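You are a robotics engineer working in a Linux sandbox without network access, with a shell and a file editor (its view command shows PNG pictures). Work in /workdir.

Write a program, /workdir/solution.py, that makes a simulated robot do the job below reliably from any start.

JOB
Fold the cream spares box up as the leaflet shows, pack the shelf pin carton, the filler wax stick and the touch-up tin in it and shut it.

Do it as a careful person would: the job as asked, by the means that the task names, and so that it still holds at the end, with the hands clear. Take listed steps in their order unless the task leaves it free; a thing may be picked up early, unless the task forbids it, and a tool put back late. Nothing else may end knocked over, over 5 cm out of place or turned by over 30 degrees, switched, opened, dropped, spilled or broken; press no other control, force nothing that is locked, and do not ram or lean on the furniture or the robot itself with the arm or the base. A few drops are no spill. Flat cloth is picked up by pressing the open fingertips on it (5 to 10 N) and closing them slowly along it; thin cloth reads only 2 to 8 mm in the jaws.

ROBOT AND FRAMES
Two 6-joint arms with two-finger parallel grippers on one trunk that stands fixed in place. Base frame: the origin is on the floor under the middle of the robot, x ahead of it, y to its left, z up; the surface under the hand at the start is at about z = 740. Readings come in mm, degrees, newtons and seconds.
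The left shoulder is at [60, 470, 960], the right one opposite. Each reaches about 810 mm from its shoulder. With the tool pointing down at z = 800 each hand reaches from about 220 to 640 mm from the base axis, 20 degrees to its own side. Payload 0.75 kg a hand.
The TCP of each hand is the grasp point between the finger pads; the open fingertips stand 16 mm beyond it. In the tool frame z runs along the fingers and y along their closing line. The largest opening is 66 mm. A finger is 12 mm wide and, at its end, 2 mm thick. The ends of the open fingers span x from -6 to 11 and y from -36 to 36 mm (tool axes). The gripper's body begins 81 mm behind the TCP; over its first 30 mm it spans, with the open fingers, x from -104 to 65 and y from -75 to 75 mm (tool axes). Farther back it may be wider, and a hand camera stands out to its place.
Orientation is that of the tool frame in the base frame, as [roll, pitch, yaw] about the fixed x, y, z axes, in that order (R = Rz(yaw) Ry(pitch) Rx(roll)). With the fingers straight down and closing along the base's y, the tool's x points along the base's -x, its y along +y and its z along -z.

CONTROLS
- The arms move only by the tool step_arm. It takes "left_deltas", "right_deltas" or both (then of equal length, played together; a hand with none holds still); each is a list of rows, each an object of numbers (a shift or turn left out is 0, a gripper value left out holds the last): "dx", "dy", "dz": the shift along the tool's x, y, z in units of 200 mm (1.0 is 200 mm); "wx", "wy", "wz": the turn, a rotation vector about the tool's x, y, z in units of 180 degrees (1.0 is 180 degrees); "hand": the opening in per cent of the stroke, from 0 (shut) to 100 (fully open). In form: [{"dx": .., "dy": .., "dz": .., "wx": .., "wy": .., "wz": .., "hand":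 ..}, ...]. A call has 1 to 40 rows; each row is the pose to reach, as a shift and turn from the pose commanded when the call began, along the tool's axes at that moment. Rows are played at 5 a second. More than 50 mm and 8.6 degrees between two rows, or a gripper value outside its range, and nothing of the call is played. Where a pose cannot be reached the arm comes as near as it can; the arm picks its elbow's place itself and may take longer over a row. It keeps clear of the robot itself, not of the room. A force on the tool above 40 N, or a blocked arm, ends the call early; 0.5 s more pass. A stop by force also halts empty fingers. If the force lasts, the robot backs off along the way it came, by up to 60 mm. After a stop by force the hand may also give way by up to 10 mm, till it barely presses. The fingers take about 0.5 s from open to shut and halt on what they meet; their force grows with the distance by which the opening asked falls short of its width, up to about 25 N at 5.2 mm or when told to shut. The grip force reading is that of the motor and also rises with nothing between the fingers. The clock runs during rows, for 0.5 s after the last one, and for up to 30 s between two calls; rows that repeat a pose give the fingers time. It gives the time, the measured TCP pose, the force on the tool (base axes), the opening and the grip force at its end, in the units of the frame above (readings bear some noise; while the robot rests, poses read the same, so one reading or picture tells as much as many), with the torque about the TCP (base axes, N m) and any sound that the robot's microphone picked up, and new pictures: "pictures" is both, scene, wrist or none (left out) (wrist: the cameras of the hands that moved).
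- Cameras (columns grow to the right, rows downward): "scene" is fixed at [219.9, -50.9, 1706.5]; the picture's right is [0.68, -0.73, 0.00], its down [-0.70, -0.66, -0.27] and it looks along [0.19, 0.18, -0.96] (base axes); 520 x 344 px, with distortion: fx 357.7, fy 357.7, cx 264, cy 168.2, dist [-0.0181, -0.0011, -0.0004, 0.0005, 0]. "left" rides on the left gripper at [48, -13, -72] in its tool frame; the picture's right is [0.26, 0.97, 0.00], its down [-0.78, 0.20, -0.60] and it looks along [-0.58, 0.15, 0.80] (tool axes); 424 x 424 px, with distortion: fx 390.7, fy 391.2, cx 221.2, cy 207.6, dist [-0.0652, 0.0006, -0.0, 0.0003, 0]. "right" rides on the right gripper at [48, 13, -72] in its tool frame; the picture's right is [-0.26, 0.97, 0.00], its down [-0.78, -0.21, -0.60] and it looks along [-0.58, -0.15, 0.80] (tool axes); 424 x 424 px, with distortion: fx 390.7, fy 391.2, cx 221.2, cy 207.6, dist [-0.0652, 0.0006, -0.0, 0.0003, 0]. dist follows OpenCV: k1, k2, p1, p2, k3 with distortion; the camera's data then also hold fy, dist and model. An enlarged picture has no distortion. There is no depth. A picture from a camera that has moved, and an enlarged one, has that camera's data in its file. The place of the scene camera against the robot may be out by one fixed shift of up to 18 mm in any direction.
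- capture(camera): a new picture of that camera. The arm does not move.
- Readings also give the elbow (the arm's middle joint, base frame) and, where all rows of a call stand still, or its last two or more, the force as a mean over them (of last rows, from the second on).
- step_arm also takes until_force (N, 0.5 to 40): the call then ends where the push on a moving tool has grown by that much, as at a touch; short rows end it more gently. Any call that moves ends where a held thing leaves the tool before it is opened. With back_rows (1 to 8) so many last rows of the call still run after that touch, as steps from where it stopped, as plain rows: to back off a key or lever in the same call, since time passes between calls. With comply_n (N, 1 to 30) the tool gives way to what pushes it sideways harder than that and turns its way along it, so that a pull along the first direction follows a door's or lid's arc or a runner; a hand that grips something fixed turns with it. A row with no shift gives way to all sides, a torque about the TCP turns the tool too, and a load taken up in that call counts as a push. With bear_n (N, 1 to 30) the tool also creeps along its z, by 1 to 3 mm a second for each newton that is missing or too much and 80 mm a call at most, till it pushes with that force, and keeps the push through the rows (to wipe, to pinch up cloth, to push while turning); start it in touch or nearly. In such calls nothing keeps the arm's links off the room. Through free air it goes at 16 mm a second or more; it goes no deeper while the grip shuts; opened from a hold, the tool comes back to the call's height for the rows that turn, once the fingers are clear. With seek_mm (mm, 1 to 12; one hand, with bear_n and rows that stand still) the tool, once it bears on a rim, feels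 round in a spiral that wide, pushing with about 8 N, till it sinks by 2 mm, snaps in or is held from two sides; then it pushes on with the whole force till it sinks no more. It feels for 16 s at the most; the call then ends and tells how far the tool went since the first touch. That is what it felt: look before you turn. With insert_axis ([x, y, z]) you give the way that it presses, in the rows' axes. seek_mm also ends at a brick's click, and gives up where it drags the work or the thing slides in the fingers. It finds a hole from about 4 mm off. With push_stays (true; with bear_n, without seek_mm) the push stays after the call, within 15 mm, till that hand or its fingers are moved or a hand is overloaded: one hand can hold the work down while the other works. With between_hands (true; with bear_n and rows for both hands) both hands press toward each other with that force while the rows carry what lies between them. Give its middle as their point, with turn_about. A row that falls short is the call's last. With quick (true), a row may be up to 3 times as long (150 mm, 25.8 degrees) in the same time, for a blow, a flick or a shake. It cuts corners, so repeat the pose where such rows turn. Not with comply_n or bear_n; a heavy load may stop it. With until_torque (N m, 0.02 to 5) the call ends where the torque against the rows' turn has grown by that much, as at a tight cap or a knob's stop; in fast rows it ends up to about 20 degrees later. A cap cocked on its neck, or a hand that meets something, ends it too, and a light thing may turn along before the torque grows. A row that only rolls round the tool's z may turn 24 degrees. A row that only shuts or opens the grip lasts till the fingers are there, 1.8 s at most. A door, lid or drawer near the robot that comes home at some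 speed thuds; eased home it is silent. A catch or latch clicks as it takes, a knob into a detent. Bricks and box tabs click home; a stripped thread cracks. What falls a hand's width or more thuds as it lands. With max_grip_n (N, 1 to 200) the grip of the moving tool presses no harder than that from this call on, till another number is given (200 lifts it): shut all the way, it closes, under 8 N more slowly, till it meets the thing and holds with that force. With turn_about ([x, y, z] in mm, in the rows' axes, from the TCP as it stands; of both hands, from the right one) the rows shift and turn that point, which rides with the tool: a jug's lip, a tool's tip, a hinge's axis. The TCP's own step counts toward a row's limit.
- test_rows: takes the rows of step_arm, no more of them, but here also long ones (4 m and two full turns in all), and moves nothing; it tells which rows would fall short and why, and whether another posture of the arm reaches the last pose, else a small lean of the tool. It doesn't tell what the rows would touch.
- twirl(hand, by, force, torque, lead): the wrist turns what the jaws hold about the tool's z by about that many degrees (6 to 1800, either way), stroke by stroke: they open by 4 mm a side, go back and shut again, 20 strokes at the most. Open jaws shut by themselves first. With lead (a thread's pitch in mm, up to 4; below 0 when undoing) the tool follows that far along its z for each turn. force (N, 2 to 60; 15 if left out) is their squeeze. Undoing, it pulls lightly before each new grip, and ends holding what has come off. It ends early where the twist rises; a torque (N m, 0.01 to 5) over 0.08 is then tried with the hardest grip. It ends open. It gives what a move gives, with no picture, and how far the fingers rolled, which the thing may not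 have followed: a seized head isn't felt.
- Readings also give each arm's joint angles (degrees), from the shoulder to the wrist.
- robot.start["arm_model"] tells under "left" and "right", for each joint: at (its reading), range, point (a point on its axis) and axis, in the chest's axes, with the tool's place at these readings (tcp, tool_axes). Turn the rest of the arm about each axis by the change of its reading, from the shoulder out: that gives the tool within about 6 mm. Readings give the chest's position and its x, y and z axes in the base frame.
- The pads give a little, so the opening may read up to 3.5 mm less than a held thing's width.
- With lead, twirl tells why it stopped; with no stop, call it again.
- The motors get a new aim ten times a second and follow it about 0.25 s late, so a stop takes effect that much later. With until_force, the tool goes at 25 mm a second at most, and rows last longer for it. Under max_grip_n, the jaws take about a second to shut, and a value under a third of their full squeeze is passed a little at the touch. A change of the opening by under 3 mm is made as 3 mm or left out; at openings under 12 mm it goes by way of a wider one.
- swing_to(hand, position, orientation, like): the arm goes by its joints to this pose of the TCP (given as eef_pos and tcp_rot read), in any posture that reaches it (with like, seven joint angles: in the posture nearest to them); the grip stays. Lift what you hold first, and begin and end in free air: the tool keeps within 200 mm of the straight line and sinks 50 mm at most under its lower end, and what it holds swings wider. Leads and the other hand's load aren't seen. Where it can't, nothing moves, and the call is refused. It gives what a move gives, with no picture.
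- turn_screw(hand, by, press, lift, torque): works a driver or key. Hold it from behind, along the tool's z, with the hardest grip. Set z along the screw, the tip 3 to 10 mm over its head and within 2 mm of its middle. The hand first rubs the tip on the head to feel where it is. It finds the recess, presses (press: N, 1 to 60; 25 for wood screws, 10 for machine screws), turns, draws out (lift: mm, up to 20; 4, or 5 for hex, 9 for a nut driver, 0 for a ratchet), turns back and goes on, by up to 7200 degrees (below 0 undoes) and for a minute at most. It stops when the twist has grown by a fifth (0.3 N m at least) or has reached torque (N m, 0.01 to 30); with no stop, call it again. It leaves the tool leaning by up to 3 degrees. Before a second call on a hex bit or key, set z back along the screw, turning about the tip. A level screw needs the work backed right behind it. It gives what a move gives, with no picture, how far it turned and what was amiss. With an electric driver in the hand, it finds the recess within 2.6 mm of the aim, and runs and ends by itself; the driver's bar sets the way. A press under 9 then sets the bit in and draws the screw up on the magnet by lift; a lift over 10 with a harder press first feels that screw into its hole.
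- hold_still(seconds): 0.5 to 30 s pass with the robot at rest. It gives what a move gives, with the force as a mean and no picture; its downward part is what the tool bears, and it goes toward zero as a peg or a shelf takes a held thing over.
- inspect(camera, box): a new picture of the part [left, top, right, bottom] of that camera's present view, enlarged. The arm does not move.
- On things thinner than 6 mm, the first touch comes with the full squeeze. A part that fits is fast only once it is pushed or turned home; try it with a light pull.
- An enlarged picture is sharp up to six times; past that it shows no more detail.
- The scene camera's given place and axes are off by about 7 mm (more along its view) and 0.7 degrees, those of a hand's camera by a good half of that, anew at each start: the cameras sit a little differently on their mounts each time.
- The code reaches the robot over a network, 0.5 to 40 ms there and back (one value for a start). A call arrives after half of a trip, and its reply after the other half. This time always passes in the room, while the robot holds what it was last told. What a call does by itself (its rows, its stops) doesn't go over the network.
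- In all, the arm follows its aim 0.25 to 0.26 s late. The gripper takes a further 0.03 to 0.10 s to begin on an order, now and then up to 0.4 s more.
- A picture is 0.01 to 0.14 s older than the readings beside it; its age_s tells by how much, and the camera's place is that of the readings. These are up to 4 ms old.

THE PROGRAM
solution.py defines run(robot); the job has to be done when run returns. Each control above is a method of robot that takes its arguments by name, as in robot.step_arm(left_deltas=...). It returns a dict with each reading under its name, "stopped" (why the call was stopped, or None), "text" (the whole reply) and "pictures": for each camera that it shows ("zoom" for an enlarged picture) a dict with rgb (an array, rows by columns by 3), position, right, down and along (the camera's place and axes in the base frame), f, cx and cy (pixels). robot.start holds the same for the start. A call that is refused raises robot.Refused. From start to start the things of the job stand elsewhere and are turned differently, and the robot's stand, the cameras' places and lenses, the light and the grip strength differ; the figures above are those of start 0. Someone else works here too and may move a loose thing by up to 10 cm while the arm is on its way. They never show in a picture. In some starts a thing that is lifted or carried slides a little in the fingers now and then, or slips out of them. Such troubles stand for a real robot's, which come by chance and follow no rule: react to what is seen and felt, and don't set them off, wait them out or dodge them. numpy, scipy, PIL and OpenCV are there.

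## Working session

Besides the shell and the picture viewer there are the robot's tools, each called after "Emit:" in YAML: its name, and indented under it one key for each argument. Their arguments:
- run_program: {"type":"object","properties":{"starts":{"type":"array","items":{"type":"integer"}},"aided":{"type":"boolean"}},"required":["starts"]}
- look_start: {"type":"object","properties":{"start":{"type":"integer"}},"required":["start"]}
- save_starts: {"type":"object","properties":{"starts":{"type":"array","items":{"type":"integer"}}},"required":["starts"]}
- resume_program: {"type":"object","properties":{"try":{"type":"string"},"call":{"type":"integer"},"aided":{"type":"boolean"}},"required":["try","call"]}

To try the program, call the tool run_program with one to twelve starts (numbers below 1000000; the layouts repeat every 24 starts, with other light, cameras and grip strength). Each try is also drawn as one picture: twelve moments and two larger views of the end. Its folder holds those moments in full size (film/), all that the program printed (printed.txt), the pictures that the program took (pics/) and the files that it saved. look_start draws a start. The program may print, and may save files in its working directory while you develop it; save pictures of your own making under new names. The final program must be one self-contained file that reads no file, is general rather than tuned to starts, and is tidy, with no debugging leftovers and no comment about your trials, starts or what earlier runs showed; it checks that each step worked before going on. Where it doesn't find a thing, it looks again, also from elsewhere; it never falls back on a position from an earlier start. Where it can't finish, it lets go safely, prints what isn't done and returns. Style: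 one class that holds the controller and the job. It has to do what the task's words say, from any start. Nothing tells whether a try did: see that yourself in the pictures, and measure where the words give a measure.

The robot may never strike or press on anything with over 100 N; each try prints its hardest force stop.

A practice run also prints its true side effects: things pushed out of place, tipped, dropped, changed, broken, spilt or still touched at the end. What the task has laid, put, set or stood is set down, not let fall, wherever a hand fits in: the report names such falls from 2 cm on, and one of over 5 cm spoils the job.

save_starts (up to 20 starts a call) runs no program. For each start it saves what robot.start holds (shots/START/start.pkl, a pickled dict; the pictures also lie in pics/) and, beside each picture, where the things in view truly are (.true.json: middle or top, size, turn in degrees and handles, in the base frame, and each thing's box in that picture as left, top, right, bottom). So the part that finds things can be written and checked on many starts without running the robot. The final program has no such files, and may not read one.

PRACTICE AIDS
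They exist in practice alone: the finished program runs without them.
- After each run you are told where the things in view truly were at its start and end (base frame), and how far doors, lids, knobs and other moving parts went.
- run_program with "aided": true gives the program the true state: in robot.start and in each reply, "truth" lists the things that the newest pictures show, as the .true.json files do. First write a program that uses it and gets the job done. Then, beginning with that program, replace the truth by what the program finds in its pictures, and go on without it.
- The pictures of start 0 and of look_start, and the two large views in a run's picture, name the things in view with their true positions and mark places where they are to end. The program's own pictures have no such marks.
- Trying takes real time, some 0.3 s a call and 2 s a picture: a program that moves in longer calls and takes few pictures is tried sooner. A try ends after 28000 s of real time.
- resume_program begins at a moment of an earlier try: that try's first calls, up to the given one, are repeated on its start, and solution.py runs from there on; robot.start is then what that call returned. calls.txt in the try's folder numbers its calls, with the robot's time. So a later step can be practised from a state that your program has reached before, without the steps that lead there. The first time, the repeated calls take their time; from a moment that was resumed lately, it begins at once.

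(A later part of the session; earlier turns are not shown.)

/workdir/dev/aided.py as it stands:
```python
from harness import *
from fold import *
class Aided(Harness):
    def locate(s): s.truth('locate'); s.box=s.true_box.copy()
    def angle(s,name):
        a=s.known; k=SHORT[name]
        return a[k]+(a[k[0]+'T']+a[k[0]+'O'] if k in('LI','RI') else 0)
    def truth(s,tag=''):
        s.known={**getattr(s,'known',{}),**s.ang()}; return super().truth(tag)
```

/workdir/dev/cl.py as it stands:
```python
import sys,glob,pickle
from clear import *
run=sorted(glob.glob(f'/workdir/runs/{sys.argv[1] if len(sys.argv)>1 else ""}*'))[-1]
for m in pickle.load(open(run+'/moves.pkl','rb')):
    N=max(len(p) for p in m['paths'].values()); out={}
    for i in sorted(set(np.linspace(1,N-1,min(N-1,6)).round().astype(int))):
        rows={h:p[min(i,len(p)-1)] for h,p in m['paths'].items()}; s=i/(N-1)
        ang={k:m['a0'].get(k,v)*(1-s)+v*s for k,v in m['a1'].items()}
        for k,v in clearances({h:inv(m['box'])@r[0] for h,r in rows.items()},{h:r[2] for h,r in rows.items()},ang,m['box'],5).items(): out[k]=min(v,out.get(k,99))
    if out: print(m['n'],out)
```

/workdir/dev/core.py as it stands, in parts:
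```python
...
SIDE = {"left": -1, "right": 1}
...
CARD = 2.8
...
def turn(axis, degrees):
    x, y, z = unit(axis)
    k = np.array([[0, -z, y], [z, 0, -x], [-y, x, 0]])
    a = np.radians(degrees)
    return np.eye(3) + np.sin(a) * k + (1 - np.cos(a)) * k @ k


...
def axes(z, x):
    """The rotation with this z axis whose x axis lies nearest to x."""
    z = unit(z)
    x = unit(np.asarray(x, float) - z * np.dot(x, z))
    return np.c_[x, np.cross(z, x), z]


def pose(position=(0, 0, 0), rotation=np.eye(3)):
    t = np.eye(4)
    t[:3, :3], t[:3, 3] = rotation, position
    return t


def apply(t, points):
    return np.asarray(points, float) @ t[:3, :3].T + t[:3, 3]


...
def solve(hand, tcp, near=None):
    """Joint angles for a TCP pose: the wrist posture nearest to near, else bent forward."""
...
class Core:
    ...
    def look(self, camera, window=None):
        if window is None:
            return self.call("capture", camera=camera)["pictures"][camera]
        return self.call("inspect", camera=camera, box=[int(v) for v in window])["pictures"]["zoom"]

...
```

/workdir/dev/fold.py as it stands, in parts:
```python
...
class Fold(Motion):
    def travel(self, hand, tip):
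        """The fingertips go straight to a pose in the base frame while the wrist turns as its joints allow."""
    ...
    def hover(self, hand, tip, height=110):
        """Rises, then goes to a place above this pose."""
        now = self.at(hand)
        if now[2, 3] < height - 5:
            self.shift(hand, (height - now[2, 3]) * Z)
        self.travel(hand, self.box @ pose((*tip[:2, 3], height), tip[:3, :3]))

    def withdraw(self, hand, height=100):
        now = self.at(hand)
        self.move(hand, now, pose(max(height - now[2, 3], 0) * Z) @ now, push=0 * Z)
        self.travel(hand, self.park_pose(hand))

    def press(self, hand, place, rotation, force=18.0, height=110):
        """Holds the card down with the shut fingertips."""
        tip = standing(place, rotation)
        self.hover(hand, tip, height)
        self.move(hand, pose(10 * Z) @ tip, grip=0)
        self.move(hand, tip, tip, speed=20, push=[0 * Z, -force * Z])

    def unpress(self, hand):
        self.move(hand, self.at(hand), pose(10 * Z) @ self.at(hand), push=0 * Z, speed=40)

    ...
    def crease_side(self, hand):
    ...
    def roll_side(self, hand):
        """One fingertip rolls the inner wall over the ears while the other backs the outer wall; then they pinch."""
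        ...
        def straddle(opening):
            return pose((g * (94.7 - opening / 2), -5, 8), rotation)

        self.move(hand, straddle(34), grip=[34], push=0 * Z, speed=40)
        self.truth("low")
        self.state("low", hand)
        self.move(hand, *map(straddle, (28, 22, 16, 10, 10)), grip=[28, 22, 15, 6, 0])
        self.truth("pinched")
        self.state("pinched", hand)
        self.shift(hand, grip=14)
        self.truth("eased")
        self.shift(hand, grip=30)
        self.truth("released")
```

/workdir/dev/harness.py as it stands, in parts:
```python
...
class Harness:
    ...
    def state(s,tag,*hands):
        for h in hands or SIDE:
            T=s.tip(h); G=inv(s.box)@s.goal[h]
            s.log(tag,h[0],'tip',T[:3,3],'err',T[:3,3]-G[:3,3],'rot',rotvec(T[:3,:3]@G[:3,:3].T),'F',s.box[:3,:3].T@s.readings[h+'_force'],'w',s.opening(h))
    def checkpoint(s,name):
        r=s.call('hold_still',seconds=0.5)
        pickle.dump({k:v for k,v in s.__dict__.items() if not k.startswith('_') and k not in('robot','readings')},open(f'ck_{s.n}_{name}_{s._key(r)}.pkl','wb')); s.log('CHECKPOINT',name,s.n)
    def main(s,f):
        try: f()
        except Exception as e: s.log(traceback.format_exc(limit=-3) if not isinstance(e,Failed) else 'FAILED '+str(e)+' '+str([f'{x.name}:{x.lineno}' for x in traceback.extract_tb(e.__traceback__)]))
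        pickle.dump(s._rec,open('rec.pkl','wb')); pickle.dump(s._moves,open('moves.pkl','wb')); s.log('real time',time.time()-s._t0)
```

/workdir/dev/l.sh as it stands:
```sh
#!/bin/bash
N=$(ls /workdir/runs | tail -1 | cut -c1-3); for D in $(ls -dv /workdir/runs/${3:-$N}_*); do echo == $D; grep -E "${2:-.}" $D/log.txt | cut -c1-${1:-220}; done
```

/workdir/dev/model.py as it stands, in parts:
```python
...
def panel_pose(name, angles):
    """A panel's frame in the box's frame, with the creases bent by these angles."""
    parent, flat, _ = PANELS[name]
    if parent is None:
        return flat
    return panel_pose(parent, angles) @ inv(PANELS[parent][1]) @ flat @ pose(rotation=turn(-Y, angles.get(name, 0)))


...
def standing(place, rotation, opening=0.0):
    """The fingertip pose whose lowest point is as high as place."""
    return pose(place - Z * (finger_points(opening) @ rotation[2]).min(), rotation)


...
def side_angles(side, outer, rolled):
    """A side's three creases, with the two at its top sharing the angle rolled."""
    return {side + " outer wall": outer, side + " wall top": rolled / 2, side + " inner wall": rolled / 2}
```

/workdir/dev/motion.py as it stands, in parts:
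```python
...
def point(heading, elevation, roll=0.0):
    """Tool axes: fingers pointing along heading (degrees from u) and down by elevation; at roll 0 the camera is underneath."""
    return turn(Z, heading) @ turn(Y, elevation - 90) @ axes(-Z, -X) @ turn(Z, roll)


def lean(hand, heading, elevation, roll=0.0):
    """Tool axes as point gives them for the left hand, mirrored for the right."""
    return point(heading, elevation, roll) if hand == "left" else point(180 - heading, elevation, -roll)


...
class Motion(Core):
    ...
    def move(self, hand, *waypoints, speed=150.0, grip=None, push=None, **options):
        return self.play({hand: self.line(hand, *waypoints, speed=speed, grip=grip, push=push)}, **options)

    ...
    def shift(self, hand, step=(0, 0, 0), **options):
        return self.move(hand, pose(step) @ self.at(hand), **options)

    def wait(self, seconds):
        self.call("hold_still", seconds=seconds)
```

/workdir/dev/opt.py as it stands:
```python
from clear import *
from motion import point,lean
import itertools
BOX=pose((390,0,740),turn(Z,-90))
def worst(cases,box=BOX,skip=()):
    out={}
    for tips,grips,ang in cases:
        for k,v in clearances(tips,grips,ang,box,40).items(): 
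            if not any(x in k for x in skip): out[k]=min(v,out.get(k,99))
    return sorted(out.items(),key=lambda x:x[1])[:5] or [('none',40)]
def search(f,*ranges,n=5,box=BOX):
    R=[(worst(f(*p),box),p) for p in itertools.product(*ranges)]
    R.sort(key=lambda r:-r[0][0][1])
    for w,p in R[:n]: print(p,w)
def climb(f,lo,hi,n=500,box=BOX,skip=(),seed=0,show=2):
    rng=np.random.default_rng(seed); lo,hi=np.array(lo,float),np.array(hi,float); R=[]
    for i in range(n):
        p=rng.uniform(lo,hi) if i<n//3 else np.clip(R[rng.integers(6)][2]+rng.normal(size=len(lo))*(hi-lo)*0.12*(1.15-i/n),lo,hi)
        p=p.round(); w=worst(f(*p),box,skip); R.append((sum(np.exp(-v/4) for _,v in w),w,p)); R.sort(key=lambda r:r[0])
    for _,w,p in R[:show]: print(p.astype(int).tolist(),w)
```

```bash
cd /workdir; python3 - <<'E'
s=open('dev/fold.py').read()
old=s[s.index('        self.shift(hand, grip=14)\n        self.truth("eased")'):]
new='''        for f in (14,20,27):
            self.shift(hand, push=-f * Z)
            self.truth("down")
            self.state("down", hand)
        self.shift(hand, push=0 * Z)
        self.shift(hand, grip=30)
        self.truth("released")

    def seat_side(self, hand):
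        for v in (-22, 0):
            self.press(hand, vec(SIDE[hand] * 88, v, 64.5), turn(X, 10) @ lean(hand, 15, 90), 12, 85)
            self.truth("seat")
            self.state("seat", hand)
            self.shift(hand, push=-25 * Z)
            self.truth("seated")
            self.state("seat", hand)
            self.unpress(hand)
'''
s=s.replace(old,new).replace('-5, 8), rotation)','-5, 9), rotation)')
open('dev/fold.py','w').write(s)
E
cat > solution.py <<'E'
import sys,os; sys.path.insert(0,'/workdir/dev')
from aided import *
class J(Aided,Fold):
    def go(s):
        s.seat_side('left')
        s.crease_side('right'); s.checkpoint('righta'); s.roll_side('right'); s.withdraw('left'); s.locate(); s.seat_side('right'); s.withdraw('right');  s.locate(); s.checkpoint('sides')
def run(robot):
    j=J(robot); j.main(j.go)
E
```

```text
(no output)
```

Emit:
resume_program:
  try: "046_start18"
  call: 222
  aided: true

```text
start 18: the program ran to its end; ended at 586 s after 58 calls; force stops 0; side effects: none; picture: runs/047_start18/film.png
truly, at the start (base frame, mm): cream spares box middle [371.0, -6.0, 741.0], turned -90.0 degrees; shelf pin carton middle [312.0, 276.0, 749.0], turned -107.0 degrees; cream spares box inside top [375.0, -6.0, 743.0], turned -90.0 degrees; filler wax stick middle [486.0, 245.0, 748.0], turned 90.0 degrees; touch-up tin middle [296.0, -285.0, 750.0], turned 113.0 degrees; cream spares box left front ear middle [288.0, 108.0, 741.0], turned to -0.0 degrees (shut 90.0, open 0.0); cream spares box left wall top middle [371.0, 152.0, 741.0], turned to 0.0 degrees (shut 90.0, open 0.0); cream spares box left outer wall middle [371.0, 118.0, 741.0], turned to -0.0 degrees (shut 90.0, open 0.0); cream spares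 box left inner wall middle [371.0, 185.0, 741.0], turned to 0.0 degrees (shut 90.0, open 0.0); cream spares box left back ear middle [454.0, 107.0, 741.0], turned to 0.0 degrees (shut 90.0, open 0.0); cream spares box front wall middle [286.0, -6.0, 741.0], turned to 0.0 degrees (shut 90.0, open 0.0); cream spares box right front ear middle [287.0, -119.0, 741.0], turned to -0.0 degrees (shut 90.0, open 0.0); cream spares box right outer wall middle [370.0, -130.0, 741.0], turned to -0.0 degrees (shut 90.0, open 0.0); cream spares box back wall middle [455.0, -6.0, 741.0], turned to -0.0 degrees (shut 90.0, open 0.0); cream spares box right wall top middle [370.0, -164.0, 741.0], turned to 0.0 degrees (shut 90.0, open 0.0); cream spares box left lid wing middle [539.0, 98.0, 741.0], turned to 0.0 degrees (shut 90.0, open 0.0)
truly, at the end (base frame, mm): cream spares box middle [337.0, 6.0, 741.0], turned -93.0 degrees; shelf pin carton middle [310.0, 276.0, 749.0], turned -108.0 degrees; cream spares box inside top [341.0, 6.0, 743.0], turned -93.0 degrees; filler wax stick middle [486.0, 245.0, 748.0], turned 90.0 degrees; touch-up tin middle [296.0, -285.0, 750.0], turned 113.0 degrees; cream spares box right lid wing middle [387.0, -102.0, 855.0], turned to 0.0 degrees (shut 90.0, open 0.0); cream spares box left lid wing middle [399.0, 107.0, 855.0], turned to 0.0 degrees (shut 90.0, open 0.0); cream spares box left wall top middle [342.0, 96.0, 803.0], turned to 86.5 degrees (shut 90.0, open 0.0); cream spares box right wall top middle [332.0, -84.0, 803.0], turned to 87.4 degrees (shut 90.0, open 0.0); cream spares box left outer wall middle [343.0, 99.0, 772.0], turned to 89.5 degrees (shut 90.0, open 0.0); cream spares box right outer wall middle [331.0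, -87.0, 772.0], turned to 89.6 degrees (shut 90.0, open 0.0); cream spares box left inner wall middle [342.0, 92.0, 773.0], turned to 92.8 degrees (shut 90.0, open 0.0); cream spares box tuck flap middle [395.0, 3.0, 934.0], turned to -0.0 degrees (shut 90.0, open 0.0)
truly, parts that move: cream spares box left front ear turns from 90 (shut) to 0 (open) degrees: -0 at the start, -0 to 102.3 on the way, 89.5 at the end; cream spares box left wall top turns from 90 (shut) to 0 (open) degrees: 0 at the start, 0 to 97.8 on the way, 86.5 at the end; cream spares box left outer wall turns from 90 (shut) to 0 (open) degrees: -0 at the start, -0 to 90.3 on the way, 89.5 at the end; cream spares box left inner wall turns from 90 (shut) to 0 (open) degrees: 0 at the start, 0 to 108 on the way, 92.8 at the end; cream spares box left back ear turns from 90 (shut) to 0 (open) degrees: 0 at the start, 0 to 93.2 on the way, 89.5 at the end; cream spares box front wall turns from 90 (shut) to 0 (open) degrees: 0 at the start, 0 to 89.4 on the way, 89.4 at the end; cream spares box right front ear turns from 90 (shut) to 0 (open) degrees: -0 at the start, -0 to 99.4 on the way, 89.8 at the end; cream spares box right outer wall turns from 90 (shut) to 0 (open) degrees: -0 at the start, -0 to 90.4 on the way, 89.6 at the end
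```

```bash
cd /workdir; dev/l.sh 200; cd dev; python3 cl.py
```

```text
== /workdir/runs/047_start18
[222 454s] resumed /workdir/runs/046_start18/ck_222_left_454.1_320.pkl 454.1_320
[225 460s] TRUTH seat BW=82 FW=88 LBE=90 LFE=90 LI=100 LID=-1 LO=90 LT=79 RFE=99 | box err [-0.2  0.2] 0.0 tilt 0 z 742.0
[225 460s] seat l tip [-86.5 -22.5  65.6] err [ 1.5 -0.5  0.6] rot [ 0.3 -0.1 -0.3] F [-1.3 -0.9 16.2] w 0.0
[226 462s]   text: ['heard: click, click']
[226 462s] TRUTH seated BW=83 FW=88 LBE=90 LFE=90 LI=96 LID=-1 LO=90 LT=84 RFE=99 | box err [-0.2  0.2] 0.0 tilt 0 z 741.0
[226 462s] seat l tip [-86.6 -22.2  65.3] err [ 1.4 -0.2  0.3] rot [ 0.3 -0.1 -0.3] F [-0.2 -0.2 26.8] w 0.0
[231 470s] TRUTH seat BW=86 FW=88 LBE=90 LFE=90 LI=94 LID=-1 LO=90 LT=87 RFE=99 | box err [-0.9 -0.3] 0.03 tilt 0 z 741.0
[231 470s] seat l tip [-88.7   2.   64.6] err [-0.7  2.  -0.4] rot [0.2 0.  0.3] F [-2.8 -1.2 16.1] w 0.0
[232 472s] TRUTH seated BW=86 FW=88 LBE=90 LFE=90 LI=93 LID=-1 LO=90 LT=87 RFE=99 | box err [-0.9 -0.3] 0.03 tilt 0 z 742.0
[232 472s] seat l tip [-88.4   2.2  64.8] err [-0.4  2.2 -0.2] rot [ 0.4 -0.1  0.3] F [-1.5  0.1 28.5] w 0.0
[238 485s] TRUTH locate BW=86 FW=88 LBE=89 LFE=90 LI=93 LID=-1 LO=90 LT=86 RFE=99 | box err [-1.9 -0.8] 0.26 tilt 0 z 741.0
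[242 490s] pry 0.3 [-0.6  1.2  0.4]
[243 493s] TRUTH pried BW=86 FW=88 LBE=89 LFE=90 LI=93 LO=90 LT=86 RBE=89 RI=36 RT=12 | box err [-0.  0.] 0.02 tilt 0 z 741.0
[243 493s] pry r tip [190.3  -4.   48.3] err [-0.5  1.   1.9] rot [ 0.2  0.3 -0.2] F [ 9.2 -0.3  2.7] w 23.0
[246 503s] TRUTH locate BW=86 FW=88 LBE=89 LFE=90 LI=93 LO=90 LT=86 RFE=99 RI=20 | box err [-0.  0.] 0.02 tilt 0 z 741.0
[249 509s] TRUTH top BW=86 FW=88 LBE=89 LFE=90 LI=93 LO=90 LT=86 RI=37 RO=90 RT=10 | box err [ 0.  -0.2] -0.23 tilt 0 z 741.0
[249 509s] top r tip [63.9 -5.6 97.5] err [ 0.3 -0.6 -0.3] rot [-0.2  0.  -0.2] F [ 4.7 -3.   3.8] w 0.0
[251 520s] TRUTH sprung BW=86 FW=88 LBE=89 LFE=90 LI=93 LO=90 LT=86 RI=21 RO=50 RT=1 | box err [ 0.  -0.2] -0.23 tilt 0 z 741.0
[252 521s] CHECKPOINT righta 252
[254 528s] TRUTH locate BW=86 FW=88 LBE=89 LFE=90 LI=93 LO=90 LT=86 RI=21 RO=50 RT=1 | box err [ 0.  -0.2] -0.23 tilt 0 z 741.0
[256 534s] TRUTH roll FW=88 LBE=89 LFE=90 LI=93 LO=90 LT=86 RBE=90 RFE=90 RI=52 RO=89 RT=98 | box err [ 0.  -0.1] -0.03 tilt 0 z 741.0
[256 534s] roll r tip [81.8 -7.5 28.9] err [ 1.7  1.5 -1.3] rot [ 0.  -0.2 -0.6] F [ 4.7 -2.5  3.3] w 29.2
[257 535s] TRUTH low FW=88 LBE=89 LFE=90 LI=93 LO=90 LT=86 RBE=91 RFE=90 RI=58 RO=89 RT=98 | box err [ 0.  -0.1] -0.03 tilt 0 z 741.0
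[257 535s] low r tip [79.6 -4.8 11.5] err [1.9 0.2 2.5] rot [ 0.2 -0.2 -0.2] F [ 7.4 -3.9  6. ] w 33.1
[258 542s] TRUTH pinched FW=88 LBE=89 LFE=90 LI=93 LO=90 LT=86 RBE=90 RFE=90 RI=110 RO=90 RT=70 | box err [-0.   0.2] 0.24 tilt 0 z 741.0
[258 542s] pinched r tip [90.8 -4.1 11.1] err [1.1 0.9 2.1] rot [-0.  -0.3 -0.1] F [-3.5  0.4  0. ] w 8.6
[259 544s] TRUTH down FW=88 LBE=89 LFE=90 LI=93 LO=90 LT=86 RBE=90 RFE=90 RI=110 RO=90 RT=71 | box err [-0.   0.2] 0.24 tilt 0 z 741.0
[259 544s] down r tip [90.9 -4.  11. ] err [1.2 1.  2. ] rot [0.2 0.1 0.4] F [-2.4  1.9  8.1] w 8.6
[260 545s] TRUTH down FW=88 LBE=89 LFE=90 LI=93 LO=90 LT=86 RBE=90 RFE=90 RI=108 RO=90 RT=72 | box err [-0.   0.2] 0.24 tilt 0 z 741.0
[260 545s] down r tip [91.  -4.  10.8] err [1.3 1.  1.8] rot [0.2 0.1 0.4] F [-2.3  2.5 11.5] w 8.6
[261 546s]   text: ['heard: click, click']
[261 546s] TRUTH down FW=88 LBE=90 LFE=90 LI=93 LO=90 LT=86 RBE=90 RFE=90 RI=100 RO=90 RT=81 | box err [-0.   0.2] 0.24 tilt 0 z 741.0
[261 546s] down r tip [91.  -4.2  8.9] err [ 1.3  0.8 -0.1] rot [0.2 0.2 0.2] F [-4.5  3.  17.5] w 8.2
[263 550s] TRUTH released FW=88 LBE=90 LFE=90 LI=93 LO=90 LT=86 RBE=90 RFE=90 RI=99 RO=90 RT=80 | box err [-0.   0.2] 0.24 tilt 0 z 741.0
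[265 558s] TRUTH locate BW=89 FW=89 LFE=90 LI=93 LID=-1 RBE=90 RFE=90 RI=99 RO=90 RT=80 | box err [-0.   0.1] -0.12 tilt 0 z 741.0
[269 567s] TRUTH seat BW=89 FW=89 LID=-1 LT=86 RBE=90 RFE=90 RI=95 RO=90 RT=86 | box err [ 0. -0.] 0.0 tilt 0 z 741.0
[269 567s] seat r tip [ 87.1 -21.3  64.1] err [-0.9  0.7 -1. ] rot [ 0.3  0.2 -0.2] F [-0.1 -0.2 16.1] w 0.0
[270 568s] TRUTH seated BW=89 FW=89 LID=-1 LT=86 RBE=90 RFE=90 RI=93 RO=90 RT=87 | box err [ 0. -0.] 0.0 tilt 0 z 741.0
[270 568s] seat r tip [ 86.9 -21.1  63.8] err [-1.1  0.9 -1.3] rot [ 0.3  0.2 -0.1] F [-1.1  0.5 26.6] w 0.0
[275 576s] TRUTH seat BW=89 FW=89 LID=-1 LT=86 RBE=90 RFE=90 RI=92 RO=90 RT=87 | box err [ 0.5 -0.8] 0.09 tilt 0 z 741.0
[275 576s] seat r tip [87.5  0.3 63.9] err [-0.5  0.3 -1.1] rot [ 0.1  0.  -0.2] F [ 0.4 -1.4 15.4] w 0.0
[276 578s] TRUTH seated BW=89 FW=89 LID=-1 LT=86 RBE=90 RFE=90 RI=92 RO=90 RT=88 | box err [ 0.5 -0.8] 0.09 tilt 0 z 742.0
[276 578s] seat r tip [87.   0.5 63.7] err [-1.   0.5 -1.3] rot [ 0.3  0.3 -0.1] F [-6.2  1.5 30. ] w 0.0
[279 585s] TRUTH locate LBE=90 LFE=90 LI=93 LO=90 LT=86 RBE=90 RFE=90 RI=92 RO=90 RT=87 | box err [ 2.1 -0.8] -0.24 tilt 0 z 741.0
[280 586s] CHECKPOINT sides 280
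[280 586s] real time 210.34
255 {'r.finger-right inner wall': 5}
256 {'r.finger-right outer wall': 1}
257 {'r.finger-right outer wall': 1}
258 {'r.finger-right outer wall': 1, 'r.finger-right inner wall': -1}
259 {'r.finger-right inner wall': -1}
260 {'r.finger-right inner wall': -1}
261 {'r.finger-right inner wall': -1}
262 {'r.finger-right inner wall': -1}
```

```bash
cd /workdir
cd dev; cat > o.py <<'E'
from opt import *
np.set_printoptions(precision=0,suppress=True)
A={'back wall':89,'front wall':89,'left back ear':90,'right back ear':90,'left front ear':90,'right front ear':90,**side_angles('left',90,180),**side_angles('right',90,180)}
B=pose((345,0,740),turn(Z,-90))
def tuck(K,e,s):
    F=panel_pose('tuck flap',{**A,'tuck flap':K})
    return pose(apply(F,(28,54,0)),F[:3,:3]@turn(Z,-e)@axes(-Y,s*X))
for e in (0,15):
  for s in (1,-1):
    for K in (0,60,115): print(e,s,K,tuck(K,e,s)[:3,3],solve('left',B@tuck(K,e,s)@inv(TIP)),worst([({'left':tuck(K,e,s)},{'left':3},{**A,'tuck flap':K})],B,('finger-tuck',))[:2])
def wing(hand,W):
    F=panel_pose(hand+' lid wing',{**A,hand+' lid wing':W}); c=apply(F,(42,0,-1.4)); c[2]=114
    op=round(np.clip(56-c[1]+np.interp(W,(70,105),(20,0)),0,62))
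    return pose(c+op/2*Y,lean(hand,0,28)),op
for W in (0,60,110,150): print(W,solve('left',B@wing('left',W)[0]@inv(TIP)))
def f(u,v,h,e,r):
    H=standing(vec(u,v,CARD),lean('right',h,e,r)); out=[]
    for K in (85,115): out.append(({'left':tuck(K,10,-1),'right':H},{'left':3,'right':0},{**A,'tuck flap':K,'lid':5}))
    for W,L in ((45,12),(110,0),(150,0)):
        T,op=wing('left',W); out.append(({'left':T,'right':H},{'left':op,'right':0},{**A,'tuck flap':66,'lid':L,'left lid wing':W,'right lid wing':92}))
    return out
climb(f,(-10,-24,-10,50,-100),(40,-5,70,75,150),n=300,box=B,skip=('l.finger-',),show=4)
E
python3 o.py
```

```text
0 1 0 [-54.  57. 195.] [ 30.  34. 109. 115.  73.  33.] [('l.d405-left lid wing', 16), ('l.rail-left lid wing', 34)]
0 1 60 [-54.  33. 181.] [ 32.  34. 114. 118.  74. -31.] [('l.d405-left lid wing', 16), ('l.rail-left lid wing', 24)]
0 1 115 [-54.  31. 155.] [ 32.  38. 113. 119.  75. -89.] [('l.finger-left lid wing', 0), ('l.rail-left lid wing', 16)]
0 -1 0 [-54.  57. 195.] [  30.   34.  109.  115.   72. -146.] [('l.cam-left lid wing', 7), ('l.rail-left lid wing', 39)]
0 -1 60 [-54.  33. 181.] [ 32.  33. 115. 118.  74. 149.] [('l.cam-left lid wing', 7), ('l.rail-left lid wing', 29)]
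0 -1 115 [-54.  31. 155.] [ 33.  38. 114. 119.  75.  90.] [('l.finger-left lid wing', 0), ('l.cam-left lid wing', 7)]
15 1 0 [-54.  57. 195.] [ 31.  27. 108. 101.  58.  47.] [('l.d405-left lid wing', 32)]
15 1 60 [-54.  33. 181.] [ 37.  26. 123. 132.  59. -37.] [('l.d405-left lid wing', 29)]
15 1 115 [-54.  31. 155.] [  38.   39.  121.  141.   80. -101.] [('l.rail-left lid wing', 20), ('l.d405-left lid wing', 23)]
15 -1 0 [-54.  57. 195.] [  31.   26.  108.  101.   58. -132.] [('l.cam-left lid wing', 25)]
15 -1 60 [-54.  33. 181.] [ 38.  25. 123. 133.  59. 143.] [('l.cam-left lid wing', 20)]
15 -1 115 [-54.  31. 155.] [ 38.  39. 121. 142.  81.  79.] [('l.cam-left lid wing', 13), ('l.rail-left lid wing', 22)]
0 [  24.   29.  112.   89.   54. -135.]
60 [  28.   28.  114.   93.   51. -137.]
110 [  33.   29.  112.   97.   48. -136.]
150 [  35.   32.  107.   96.   46. -132.]
[0, -6, 70, 68, 71] [('r.rail-tuck flap', 1), ('r.cam-front wall', 7), ('l.cam-left lid wing', 10), ('r.finger-front wall', 10), ('r.rail-lid', 12)]
[0, -5, 70, 66, 89] [('r.rail-tuck flap', 1), ('r.finger-front wall', 6), ('r.cam-front wall', 9), ('l.cam-left lid wing', 10), ('r.rail-lid', 14)]
[1, -7, 67, 68, 65] [('r.rail-tuck flap', 1), ('r.cam-front wall', 6), ('r.finger-front wall', 9), ('l.cam-left lid wing', 10), ('r.rail-lid', 12)]
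[-2, -6, 69, 67, 86] [('r.rail-tuck flap', 1), ('r.finger-front wall', 5), ('l.cam-left lid wing', 10), ('r.cam-front wall', 10), ('r.rail-lid', 13)]
```

```bash
cd /workdir; cat >> dev/fold.py <<'E'

    def hold_front_wall(self, hand):
        tip = pose((15 * SIDE[hand], -54, 11), lean(hand, 90, 90, 90))
        self.hover(hand, pose(-25 * Y) @ tip, 80)
        self.move(hand, pose((0, -25, 45)) @ tip, pose((0, -25, 10)) @ tip, grip=66)
        self.move(hand, tip, speed=60)
        self.shift(hand, grip=0)
        self.shift(hand, push=-12 * Z)

    def leave_front_wall(self, hand):
        self.shift(hand, push=0 * Z)
        self.shift(hand, grip=66)
        self.shift(hand, (0, -25, 5))
        self.withdraw(hand, 80)

    def crease_tuck(self):
        def grip(angle, out=0.0):
            flap = panel_pose("tuck flap", {**TRAY, "tuck flap": angle})
            return flap @ pose((29, 54 + out, 0), turn(Z, -15) @ axes(-Y, X))

        self.travel("left", self.box @ grip(0, 100))
        self.move("left", grip(0, 40), grip(0), grip=60, speed=80)
        self.shift("left", grip=0)
        self.truth("tuck gripped")
        self.move("left", *map(grip, np.linspace(0, 112, 17)))
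        self.truth("tuck top")
        self.state("tuck top", "left")
        self.wait(8)
        self.move("left", *map(grip, np.linspace(112, 64, 8)))
        self.move("left", grip(64), grip(64), grip(64, 100), grip=25)
        self.truth("tuck")

    def crease_wing(self, hand):
        """One fingertip folds the wing over while the other backs the lid."""
        name, rotation = hand + " lid wing", lean(hand, 0, 28)

        def rows(angles):
            points = [apply(panel_pose(name, {**TRAY, name: a}), (41, 0, -CARD / 2)) for a in angles]
            grips = [np.clip(56.5 - p[1] + np.interp(a, (75, 110), (18, 0)), 0, 62) for a, p in zip(angles, points)]
            return [pose((p[0], p[1] + g / 2, 114), rotation) for p, g in zip(points, grips)], grips

        tips, grips = rows(np.linspace(0, 153, 18))
        self.travel(hand, self.box @ pose((50 * SIDE[hand], 25, 0)) @ tips[0])
        self.move(hand, pose(25 * Y) @ tips[0], grip=grips[0])
        for a, b in ((0, 5), (5, 9), (9, 13), (13, 18)):
            self.move(hand, *tips[a:b], grip=grips[a:b])
            self.truth("wing")
            self.state("wing", hand)
        self.wait(8)
        tips, grips = rows(np.linspace(145, 75, 8))
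        self.move(hand, *tips, grip=grips)
        self.shift(hand, 70 * SIDE[hand] * X)
        self.truth("wing done")
E
cat >> dev/model.py <<'E'


TRAY = {"front wall": 89, "back wall": 89,
        **{f"{side} {name}": 90 for side in SIDE for name in ("front ear", "back ear", "outer wall", "wall top", "inner wall")}}
E
cat > solution.py <<'E'
import sys,os; sys.path.insert(0,'/workdir/dev')
from aided import *
class J(Aided,Fold):
    def go(s):
        s.hold_front_wall('right'); s.locate(); s.crease_tuck(); s.crease_wing('left'); s.leave_front_wall('right'); s.locate(); s.checkpoint('lwing')
        s.shift('left',(0,-110,0)); s.hold_front_wall('left'); s.locate(); s.crease_wing('right'); s.withdraw('right'); s.leave_front_wall('left'); s.locate(); s.checkpoint('wings')
def run(robot):
    j=J(robot); j.main(j.go)
E
```

```text
(no output)
```

Emit:
resume_program:
  try: "047_start18"
  call: 280
  aided: true

```text
start 18: the program ran to its end; ended at 700 s after 50 calls; force stops 0; side effects: none; picture: runs/048_start18/film.png
truly, at the start (base frame, mm): cream spares box middle [371.0, -6.0, 741.0], turned -90.0 degrees; shelf pin carton middle [312.0, 276.0, 749.0], turned -107.0 degrees; cream spares box inside top [375.0, -6.0, 743.0], turned -90.0 degrees; filler wax stick middle [486.0, 245.0, 748.0], turned 90.0 degrees; touch-up tin middle [296.0, -285.0, 750.0], turned 113.0 degrees; cream spares box left front ear middle [288.0, 108.0, 741.0], turned to -0.0 degrees (shut 90.0, open 0.0); cream spares box left wall top middle [371.0, 152.0, 741.0], turned to 0.0 degrees (shut 90.0, open 0.0); cream spares box left outer wall middle [371.0, 118.0, 741.0], turned to -0.0 degrees (shut 90.0, open 0.0); cream spares box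 left inner wall middle [371.0, 185.0, 741.0], turned to 0.0 degrees (shut 90.0, open 0.0); cream spares box left back ear middle [454.0, 107.0, 741.0], turned to 0.0 degrees (shut 90.0, open 0.0); cream spares box front wall middle [286.0, -6.0, 741.0], turned to 0.0 degrees (shut 90.0, open 0.0); cream spares box right front ear middle [287.0, -119.0, 741.0], turned to -0.0 degrees (shut 90.0, open 0.0); cream spares box right outer wall middle [370.0, -130.0, 741.0], turned to -0.0 degrees (shut 90.0, open 0.0); cream spares box back wall middle [455.0, -6.0, 741.0], turned to -0.0 degrees (shut 90.0, open 0.0); cream spares box right wall top middle [370.0, -164.0, 741.0], turned to 0.0 degrees (shut 90.0, open 0.0); cream spares box left lid wing middle [539.0, 98.0, 741.0], turned to 0.0 degrees (shut 90.0, open 0.0)
truly, at the end (base frame, mm): cream spares box middle [336.0, -21.0, 741.0], turned -93.0 degrees; shelf pin carton middle [310.0, 276.0, 749.0], turned -108.0 degrees; cream spares box inside top [340.0, -21.0, 743.0], turned -93.0 degrees; filler wax stick middle [486.0, 245.0, 748.0], turned 90.0 degrees; touch-up tin middle [296.0, -285.0, 750.0], turned 113.0 degrees; cream spares box right lid wing middle [363.0, -105.0, 855.0], turned to 88.1 degrees (shut 90.0, open 0.0); cream spares box right wall top middle [331.0, -111.0, 803.0], turned to 87.4 degrees (shut 90.0, open 0.0); cream spares box right outer wall middle [331.0, -114.0, 772.0], turned to 89.6 degrees (shut 90.0, open 0.0); cream spares box left lid wing middle [373.0, 58.0, 855.0], turned to 91.3 degrees (shut 90.0, open 0.0); cream spares box tuck flap middle [367.0, -23.0, 920.0], turned to 62.1 degrees (shut 90.0, open 0.0); cream spares box left wall top middle [341.0,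 69.0, 803.0], turned to 86.5 degrees (shut 90.0, open 0.0); cream spares box left inner wall middle [341.0, 65.0, 773.0], turned to 92.8 degrees (shut 90.0, open 0.0)
truly, parts that move: cream spares box left front ear turns from 90 (shut) to 0 (open) degrees: -0 at the start, -0 to -0 on the way, -0 at the end; cream spares box left wall top turns from 90 (shut) to 0 (open) degrees: 0 at the start, 0 to 87 on the way, 86.5 at the end; cream spares box left outer wall turns from 90 (shut) to 0 (open) degrees: -0 at the start, -0 to -0 on the way, -0 at the end; cream spares box left inner wall turns from 90 (shut) to 0 (open) degrees: 0 at the start, 0 to 104.4 on the way, 92.8 at the end; cream spares box left back ear turns from 90 (shut) to 0 (open) degrees: 0 at the start, 0 to 0 on the way, 0 at the end; cream spares box front wall turns from 90 (shut) to 0 (open) degrees: 0 at the start, 0 to 91.3 on the way, 90.1 at the end; cream spares box right front ear turns from 90 (shut) to 0 (open) degrees: -0 at the start, -0 to 99.4 on the way, 89.8 at the end; cream spares box right outer wall turns from 90 (shut) to 0 (open) degrees: -0 at the start, -0 to 90.4 on the way, 89.6 at the end
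```

```bash
cd /workdir; dev/l.sh 240 | sed -E 's/ [LR](BE|FE|I|O|T)=[0-9]+//g'; cd dev; python3 cl.py
```

```text
== /workdir/runs/048_start18
[280 586s] resumed /workdir/runs/047_start18/ck_280_sides_585.8_320.pkl 585.8_320
[285 594s] TRUTH locate BW=89 FW=90 LID=-1 | box err [-1.  -0.2] 0.24 tilt 0 z 741.0
[288 602s] TRUTH tuck gripped BW=89 FW=90 LID=-1 | box err [-0.  0.] 0.0 tilt 0 z 741.0
[289 606s] TRUTH tuck top BW=89 FW=90 LID=2 TUCK=109 | box err [0.2 0.1] -0.26 tilt 0 z 741.0
[289 606s] tuck top l tip [-53.2  28.3 157.9] err [ 0.8 -1.5  1.5] rot [-0.3 -0.2 -0.2] F [-4.7 -5.7  6.6] w 2.0
[292 618s] TRUTH tuck BW=90 FW=90 LID=1 | box err [0.2 0.1] -0.26 tilt 0 z 742.0
[295 625s] TRUTH wing BW=91 FW=91 LID=4 LW=15 | box err [0.2 0.1] -0.26 tilt 2 z 743.0
[295 625s] wing l tip [-123.4   60.8  114.3] err [-7.4  6.9  0.3] rot [0.5 0.2 1.2] F [-1.8  6.4 -3.7] w 41.0
[296 627s] TRUTH wing BW=91 FW=91 LID=5 LW=51 | box err [0.2 0.1] -0.26 tilt 2 z 743.0
[296 627s] wing l tip [-103.2   53.8  115.5] err [-7.2  7.8  1.5] rot [0.3 0.2 1.2] F [-5.1 -2.6  0.4] w 56.9
[297 628s] TRUTH wing BW=90 FW=90 LW=108 TUCK=62 | box err [0.7 0.1] -0.24 tilt 0 z 741.0
[297 628s] wing l tip [-73.4  37.  111.6] err [-2.7 -0.2 -2.4] rot [-0.2  0.2  0.2] F [-3.7 -6.   1.8] w 40.6
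[298 630s] TRUTH wing BW=90 FW=90 LID=-1 LW=154 TUCK=62 | box err [0.7 0.1] -0.24 tilt 0 z 741.0
[298 630s] wing l tip [-49.3  47.4 112.5] err [-3.2  1.  -1.5] rot [-0.4  0.4  0.4] F [-5.2 -5.4  2.3] w 20.3
[301 642s] TRUTH wing done BW=90 FW=90 LID=-1 LW=91 | box err [0.7 0.1] -0.24 tilt 0 z 742.0
[306 650s] TRUTH locate BW=90 FW=90 LID=-1 LW=91 TUCK=62 | box err [0.7 0.1] -0.26 tilt 0 z 741.0
[307 651s] CHECKPOINT lwing 307
[313 661s] TRUTH locate BW=90 FW=90 LW=91 | box err [27.6  0.2] 0.2 tilt 0 z 742.0
[316 668s] TRUTH wing BW=91 FW=91 LW=91 RW=16 | box err [ 0. -0.] -0.0 tilt 2 z 743.0
[316 668s] wing r tip [121.6  60.4 114. ] err [ 5.6  6.6 -0. ] rot [ 0.3  0.  -1.2] F [ 1.7  6.  -3. ] w 40.6
[317 669s] TRUTH wing BW=91 FW=91 LID=5 LW=91 RW=54 | box err [ 0.3 -0.4] -0.18 tilt 2 z 743.0
[317 669s] wing r tip [102.4  53.9 113.6] err [ 6.4  7.8 -0.4] rot [ 0.1 -0.1 -1.1] F [ 5.5 -2.5  2.9] w 56.9
[318 671s] TRUTH wing FW=90 RW=109 TUCK=62 | box err [-0.2  0.4] -0.02 tilt 0 z 742.0
[318 671s] wing r tip [ 73.4  36.4 111.9] err [ 2.7 -0.7 -2.1] rot [-0.2 -0.3 -0.3] F [ 5.1 -4.   1.6] w 41.0
[319 673s] TRUTH wing BW=90 FW=90 RW=155 TUCK=62 | box err [-0.3  0.6] 0.38 tilt 0 z 742.0
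[319 673s] wing r tip [ 48.1  47.1 111.7] err [ 2.   0.7 -2.3] rot [-0.3 -0.1 -0.5] F [ 4.  -2.1  1.7] w 20.3
[322 685s] TRUTH wing done BW=90 FW=90 LW=91 RW=88 | box err [-0.3  0.6] 0.38 tilt 0 z 742.0
[329 699s] TRUTH locate LW=91 RW=88 TUCK=62 | box err [-0.3  0.5] 0.51 tilt 0 z 741.0
[330 700s] CHECKPOINT wings 330
[330 700s] real time 215.31
284 {'r.finger-front wall': 0}
285 {'r.finger-front wall': 0}
286 {'r.finger-front wall': 1}
287 {'r.finger-front wall': 1}
288 {'r.finger-front wall': 1}
289 {'r.finger-front wall': 1}
291 {'r.finger-front wall': 1}
292 {'r.finger-front wall': 1}
293 {'r.finger-front wall': 1}
294 {'r.finger-front wall': 1}
295 {'r.finger-front wall': 0}
296 {'r.finger-front wall': 0}
297 {'r.finger-front wall': 0}
298 {'r.finger-front wall': 0, 'l.finger-lid': 2, 'l.finger-left lid wing': 2}
300 {'l.finger-lid': 1, 'r.finger-front wall': 0}
301 {'r.finger-front wall': 0}
302 {'r.finger-front wall': 0}
306 {'r.rail-tuck flap': 4}
309 {'l.rail-left lid wing': 0, 'l.finger-left lid wing': 4, 'l.rail-tuck flap': 0}
312 {'l.finger-front wall': 0}
313 {'l.finger-front wall': 0}
314 {'l.finger-front wall': 1}
315 {'l.finger-front wall': 1}
316 {'l.finger-front wall': 0}
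317 {'l.finger-front wall': 0}
318 {'l.finger-front wall': 0}
319 {'l.finger-front wall': 1, 'r.finger-lid': 3, 'r.finger-right lid wing': 3}
321 {'l.finger-front wall': 1, 'r.finger-lid': 3}
322 {'l.finger-front wall': 1}
323 {'l.finger-front wall': 1}
324 {'l.finger-front wall': 1}
325 {'l.finger-front wall': 1}
```

```bash
cd /workdir; cat >> dev/fold.py <<'E'

    def shut_lid(self):
        """The open fingers straddle the lid's front edge and bend the tuck flap in while they lower the lid."""
        tips, grips, pushes = [], [], []
        for lid, tuck in [(0, a) for a in range(55, 105, 8)] + [(a, 111 - max(a - 68, 0)) for a in range(4, 81, 4)]:
            angles = {**TRAY, "lid": lid, "tuck flap": tuck}
            top, flap = panel_pose("lid", angles), panel_pose("tuck flap", angles)
            rotation = point(90, np.interp(lid, (30, 80), (88, 62)), 90)
            across = rotation[:, 1] * np.sign(rotation[1, 1])
            contact = apply(flap, (np.interp(lid, (50, 80), (36, 16)), 0, -CARD / 2))
            span = (apply(top, (0, 0, -CARD / 2)) - contact) @ top[:3, 2] / (across @ top[:3, 2])
            grips.append(min(span + np.interp(lid, (0, 12), (10, 0)), 64))
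            tips.append(pose(contact + grips[-1] / 2 * across, rotation))
            pushes.append(np.interp(tuck, (60, 110), (0, 5.5)) * flap[:3, 2] + np.interp(lid, (0, 20), (0, 3)) * top[:3, 2])
        self.travel("left", self.box @ pose((-200, -60, 230), tips[0][:3, :3]))
        self.move("left", pose(40 * Z) @ tips[0], grip=grips[0])
        for a in range(0, len(tips), 3):
            self.move("left", *tips[a:a + 3], grip=grips[a:a + 3], push=pushes[a:a + 3])
            self.truth("lid")
            self.state("lid", "left")
        self.shift("left", grip=64, push=0 * Z)
        self.shift("left", 40 * Z)
        self.truth("let go")
        self.locate()
        rotation = point(90, 80, 90)
        self.move("left", pose((0, -35, 105), rotation), grip=0)
        self.move("left", pose((0, -35, 63), rotation), speed=40, push=-8 * Z)
        self.truth("pressed")
        self.state("pressed", "left")
        self.shift("left", push=-14 * Z)
        self.wait(10)
        self.truth("pressed")
        self.state("pressed", "left")
        self.withdraw("left")
        self.wait(20)
        self.truth("end")
E
cat > solution.py <<'E'
import sys,os; sys.path.insert(0,'/workdir/dev')
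from aided import *
class J(Aided,Fold):
    def go(s):
        s.shut_lid(); s.look('scene'); s.truth('final')
def run(robot):
    j=J(robot); j.main(j.go)
E
```

```text
(no output)
```

Emit:
resume_program:
  try: "048_start18"
  call: 330
  aided: true

```text
start 18: the program ran to its end; ended at 762 s after 22 calls; force stops 0; side effects: sp box flap is still touched; picture: runs/049_start18/film.png
truly, at the start (base frame, mm): cream spares box middle [371.0, -6.0, 741.0], turned -90.0 degrees; shelf pin carton middle [312.0, 276.0, 749.0], turned -107.0 degrees; cream spares box inside top [375.0, -6.0, 743.0], turned -90.0 degrees; filler wax stick middle [486.0, 245.0, 748.0], turned 90.0 degrees; touch-up tin middle [296.0, -285.0, 750.0], turned 113.0 degrees; cream spares box left front ear middle [288.0, 108.0, 741.0], turned to -0.0 degrees (shut 90.0, open 0.0); cream spares box left wall top middle [371.0, 152.0, 741.0], turned to 0.0 degrees (shut 90.0, open 0.0); cream spares box left outer wall middle [371.0, 118.0, 741.0], turned to -0.0 degrees (shut 90.0, open 0.0); cream spares box left inner wall middle [371.0, 185.0, 741.0], turned to 0.0 degrees (shut 90.0, open 0.0); cream spares box left back ear middle [454.0, 107.0, 741.0], turned to 0.0 degrees (shut 90.0, open 0.0); cream spares box front wall middle [286.0, -6.0, 741.0], turned to 0.0 degrees (shut 90.0, open 0.0); cream spares box right front ear middle [287.0, -119.0, 741.0], turned to -0.0 degrees (shut 90.0, open 0.0); cream spares box right outer wall middle [370.0, -130.0, 741.0], turned to -0.0 degrees (shut 90.0, open 0.0); cream spares box back wall middle [455.0, -6.0, 741.0], turned to -0.0 degrees (shut 90.0, open 0.0); cream spares box right wall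 top middle [370.0, -164.0, 741.0], turned to 0.0 degrees (shut 90.0, open 0.0); cream spares box left lid wing middle [539.0, 98.0, 741.0], turned to 0.0 degrees (shut 90.0, open 0.0)
truly, at the end (base frame, mm): cream spares box middle [326.0, 398.0, 845.0], turned 1.0 degrees; shelf pin carton middle [310.0, 278.0, 749.0], turned -110.0 degrees; cream spares box inside top [326.0, 402.0, 845.0], turned 1.0 degrees; filler wax stick middle [486.0, 245.0, 748.0], turned 90.0 degrees; touch-up tin middle [296.0, -285.0, 750.0], turned 113.0 degrees; cream spares box tuck flap middle [325.0, 434.0, 1005.0], turned to -22.0 degrees (shut 90.0, open 0.0); cream spares box lid middle [325.0, 452.0, 930.0], turned to 43.1 degrees (shut 90.0, open 0.0); cream spares box left lid wing middle [244.0, 430.0, 922.0], turned to 91.2 degrees (shut 90.0, open 0.0); cream spares box right lid wing middle [408.0, 433.0, 922.0], turned to 88.1 degrees (shut 90.0, open 0.0); cream spares box front wall middle [327.0, 360.0, 894.0], turned to 90.4 degrees (shut 90.0, open 0.0); cream spares box left wall top middle [235.0, 420.0, 902.0], turned to 86.4 degrees (shut 90.0, open 0.0); cream spares box back wall middle [325.0, 459.0, 853.0], turned to 90.4 degrees (shut 90.0, open 0.0); cream spares box right inner wall middle [412.0, 411.0, 874.0], turned to 92.0 degrees (shut 90.0, open 0.0); cream spares box left outer wall middle [232.0, 408.0, 873.0], turned to 89.6 degrees (shut 90.0, open 0.0)
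truly, parts that move: cream spares box left front ear turns from 90 (shut) to 0 (open) degrees: -0 at the start, -0 to -0 on the way, -0 at the end; cream spares box left wall top turns from 90 (shut) to 0 (open) degrees: 0 at the start, 0 to 86.5 on the way, 86.4 at the end; cream spares box left outer wall turns from 90 (shut) to 0 (open) degrees: -0 at the start, -0 to 89.6 on the way, 89.6 at the end; cream spares box left inner wall turns from 90 (shut) to 0 (open) degrees: 0 at the start, 0 to 92.9 on the way, 92.9 at the end; cream spares box left back ear turns from 90 (shut) to 0 (open) degrees: 0 at the start, 0 to 0 on the way, 0 at the end; cream spares box front wall turns from 90 (shut) to 0 (open) degrees: 0 at the start, 0 to 91.3 on the way, 90.4 at the end; cream spares box right front ear turns from 90 (shut) to 0 (open) degrees: -0 at the start, -0 to -0 on the way, -0 at the end; cream spares box right outer wall turns from 90 (shut) to 0 (open) degrees: -0 at the start, -0 to 89.6 on the way, 89.6 at the end
```

```bash
cd /workdir; dev/l.sh 240 | sed -E 's/ [LR](BE|FE|I|O|T)=[0-9]+//g'; cd dev; python3 cl.py
```

```text
== /workdir/runs/049_start18
[330 700s] resumed /workdir/runs/048_start18/ck_330_wings_700.0_317.pkl 700.0_317
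[333 708s] TRUTH lid BW=90 FW=90 LID=2 LW=91 RW=88 TUCK=83 | box err [1.5 1.1] -0.69 tilt 0 z 741.0
[333 708s] lid l tip [-10.6  35.2 172.3] err [-10.6 -10.8  -8.9] rot [0.  0.  0.1] F [-4.6 -3.2  1. ] w 46.0
[334 709s] TRUTH lid BW=90 FW=90 LID=3 LW=91 RW=88 TUCK=105 | box err [2.9 2.2] -0.13 tilt 0 z 741.0
[334 709s] lid l tip [ -7.8  36.8 156.8] err [-7.8 -7.8 -9.7] rot [-0.1  0.1 -0.1] F [2.7 2.8 3. ] w 46.0
[335 711s] TRUTH lid BW=90 FW=90 LID=7 LW=91 RW=88 TUCK=109 | box err [8.6 9.5] -0.13 tilt 0 z 741.0
[335 711s] lid l tip [ -2.6  33.7 150.3] err [-2.6  4.3 -0.8] rot [-0.2 -0.   0.5] F [5.4 4.6 1.1] w 39.4
[336 712s] TRUTH lid BW=91 FW=90 LID=17 LW=91 RW=88 TUCK=106 | box err [5.7 7.3] 0.7 tilt 0 z 741.0
[336 712s] lid l tip [ -1.3  16.3 143.9] err [-1.3  5.2  4.2] rot [ 0.4 -0.3  0.5] F [10.3  7.6  5.6] w 37.1
[337 713s] TRUTH lid BW=91 FW=90 LID=26 LW=91 RW=88 TUCK=106 | box err [5.7 7.3] 0.7 tilt 0 z 741.0
[337 713s] lid l tip [ -1.7   5.1 131.9] err [-1.7  7.   6.5] rot [ 0.4 -0.6  0.7] F [9.7 7.  6. ] w 41.0
[338 714s] TRUTH lid BW=91 FW=90 LID=40 LW=91 RW=88 TUCK=108 | box err [5.7 7.3] 0.7 tilt 0 z 741.0
[338 714s] lid l tip [ -0.7  -6.9 115.9] err [-0.7  5.2  5.5] rot [ 0.4 -0.6  0.4] F [8.4 4.2 5.4] w 41.0
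[339 715s] TRUTH lid BW=91 FW=90 LID=48 LW=91 RW=88 TUCK=109 | box err [5.6 8.3] 0.7 tilt 0 z 741.0
[339 715s] lid l tip [ -0.8 -12.6 103.8] err [-0.8  7.1  6.7] rot [ 0.4 -0.7  0.3] F [9.8 3.6 2.8] w 42.1
[340 717s] STOPPED stopped in row 3 (left hand): the held thing left the tool; the commanded pose is now the measured one
[340 717s]   text: ['stopped in row 3 (left hand): the held thing left the tool; the commanded pose is now the measured one']
[340 717s] TRUTH lid BW=91 FW=90 LID=59 LW=91 RW=88 TUCK=117 | box err [4.6 8.4] 1.02 tilt 0 z 741.0
[340 717s] lid l tip [ -1.8 -15.8  92.6] err [-1.8 11.4  7. ] rot [ 0.7 -0.7  0.8] F [-4.2 -1.7  0.1] w 34.3
[341 718s] TRUTH lid BW=91 FW=90 LID=62 LW=91 RW=88 TUCK=126 | box err [6.  4.3] 1.86 tilt 0 z 742.0
[341 718s] lid l tip [  0.7 -21.3  90.4] err [ 0.7 15.8 17.5] rot [ 1.2 -1.9  1. ] F [4.5 2.4 1.4] w 28.1
[343 720s] TRUTH let go BW=91 FW=90 LID=32 LW=91 RW=88 TUCK=70 | box err [  9.1 -16.4] 1.6 tilt 0 z 741.0
[343 720s] TRUTH locate BW=91 FW=90 LID=32 LW=91 RW=88 TUCK=70 | box err [  9.1 -16.4] 1.6 tilt 0 z 741.0
[345 724s] STOPPED stopped in row 4 (left hand): the held thing left the tool; the commanded pose is now the measured one
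[345 724s]   text: ['stopped in row 4 (left hand): the held thing left the tool; the commanded pose is now the measured one']
[346 725s] TRUTH pressed BW=91 FW=90 LID=87 LW=91 RW=89 TUCK=-76 | box err [ 7.7 21. ] 0.51 tilt 0 z 741.0
[346 725s] pressed l tip [  1.8 -31.1  67.2] err [1.8 3.9 4.2] rot [ 0.6 -1.1  0.2] F [2.6 1.  5.3] w 2.0
[348 736s] TRUTH pressed BW=91 FW=90 LID=89 LW=91 RW=89 TUCK=-79 | box err [ 6.  20.1] 0.83 tilt 0 z 741.0
[348 736s] pressed l tip [  0.3 -32.1  63.3] err [0.3 2.9 0.3] rot [ 0.3 -0.5  0.4] F [-2.8 -1.3  8. ] w 2.0
[351 762s] TRUTH end BW=90 FW=90 LID=43 LW=91 RW=88 TUCK=-22 | box err [-427.1   -3.6] 92.26 tilt 23 z 845.0
[352 762s] TRUTH final BW=90 FW=90 LID=43 LW=91 RW=88 TUCK=-22 | box err [-427.2   -3.5] 92.6 tilt 23 z 845.0
[352 762s] real time 115.42
332 {'l.reach': -39}
333 {'l.reach': -32}
334 {'l.reach': -20}
335 {'l.reach': -16}
336 {'l.reach': 1}
341 {'l.finger-lid': 1}
342 {'l.finger-lid': 1}
343 {'l.finger-lid': 3}
344 {'l.finger-tuck flap': 0}
346 {'l.finger-tuck flap': 0}
347 {'l.finger-tuck flap': 3}
349 {'l.finger-tuck flap': 0, 'l.cam-tuck flap': 0, 'l.finger-lid': 2}
350 {'l.finger-tuck flap': 0}
```

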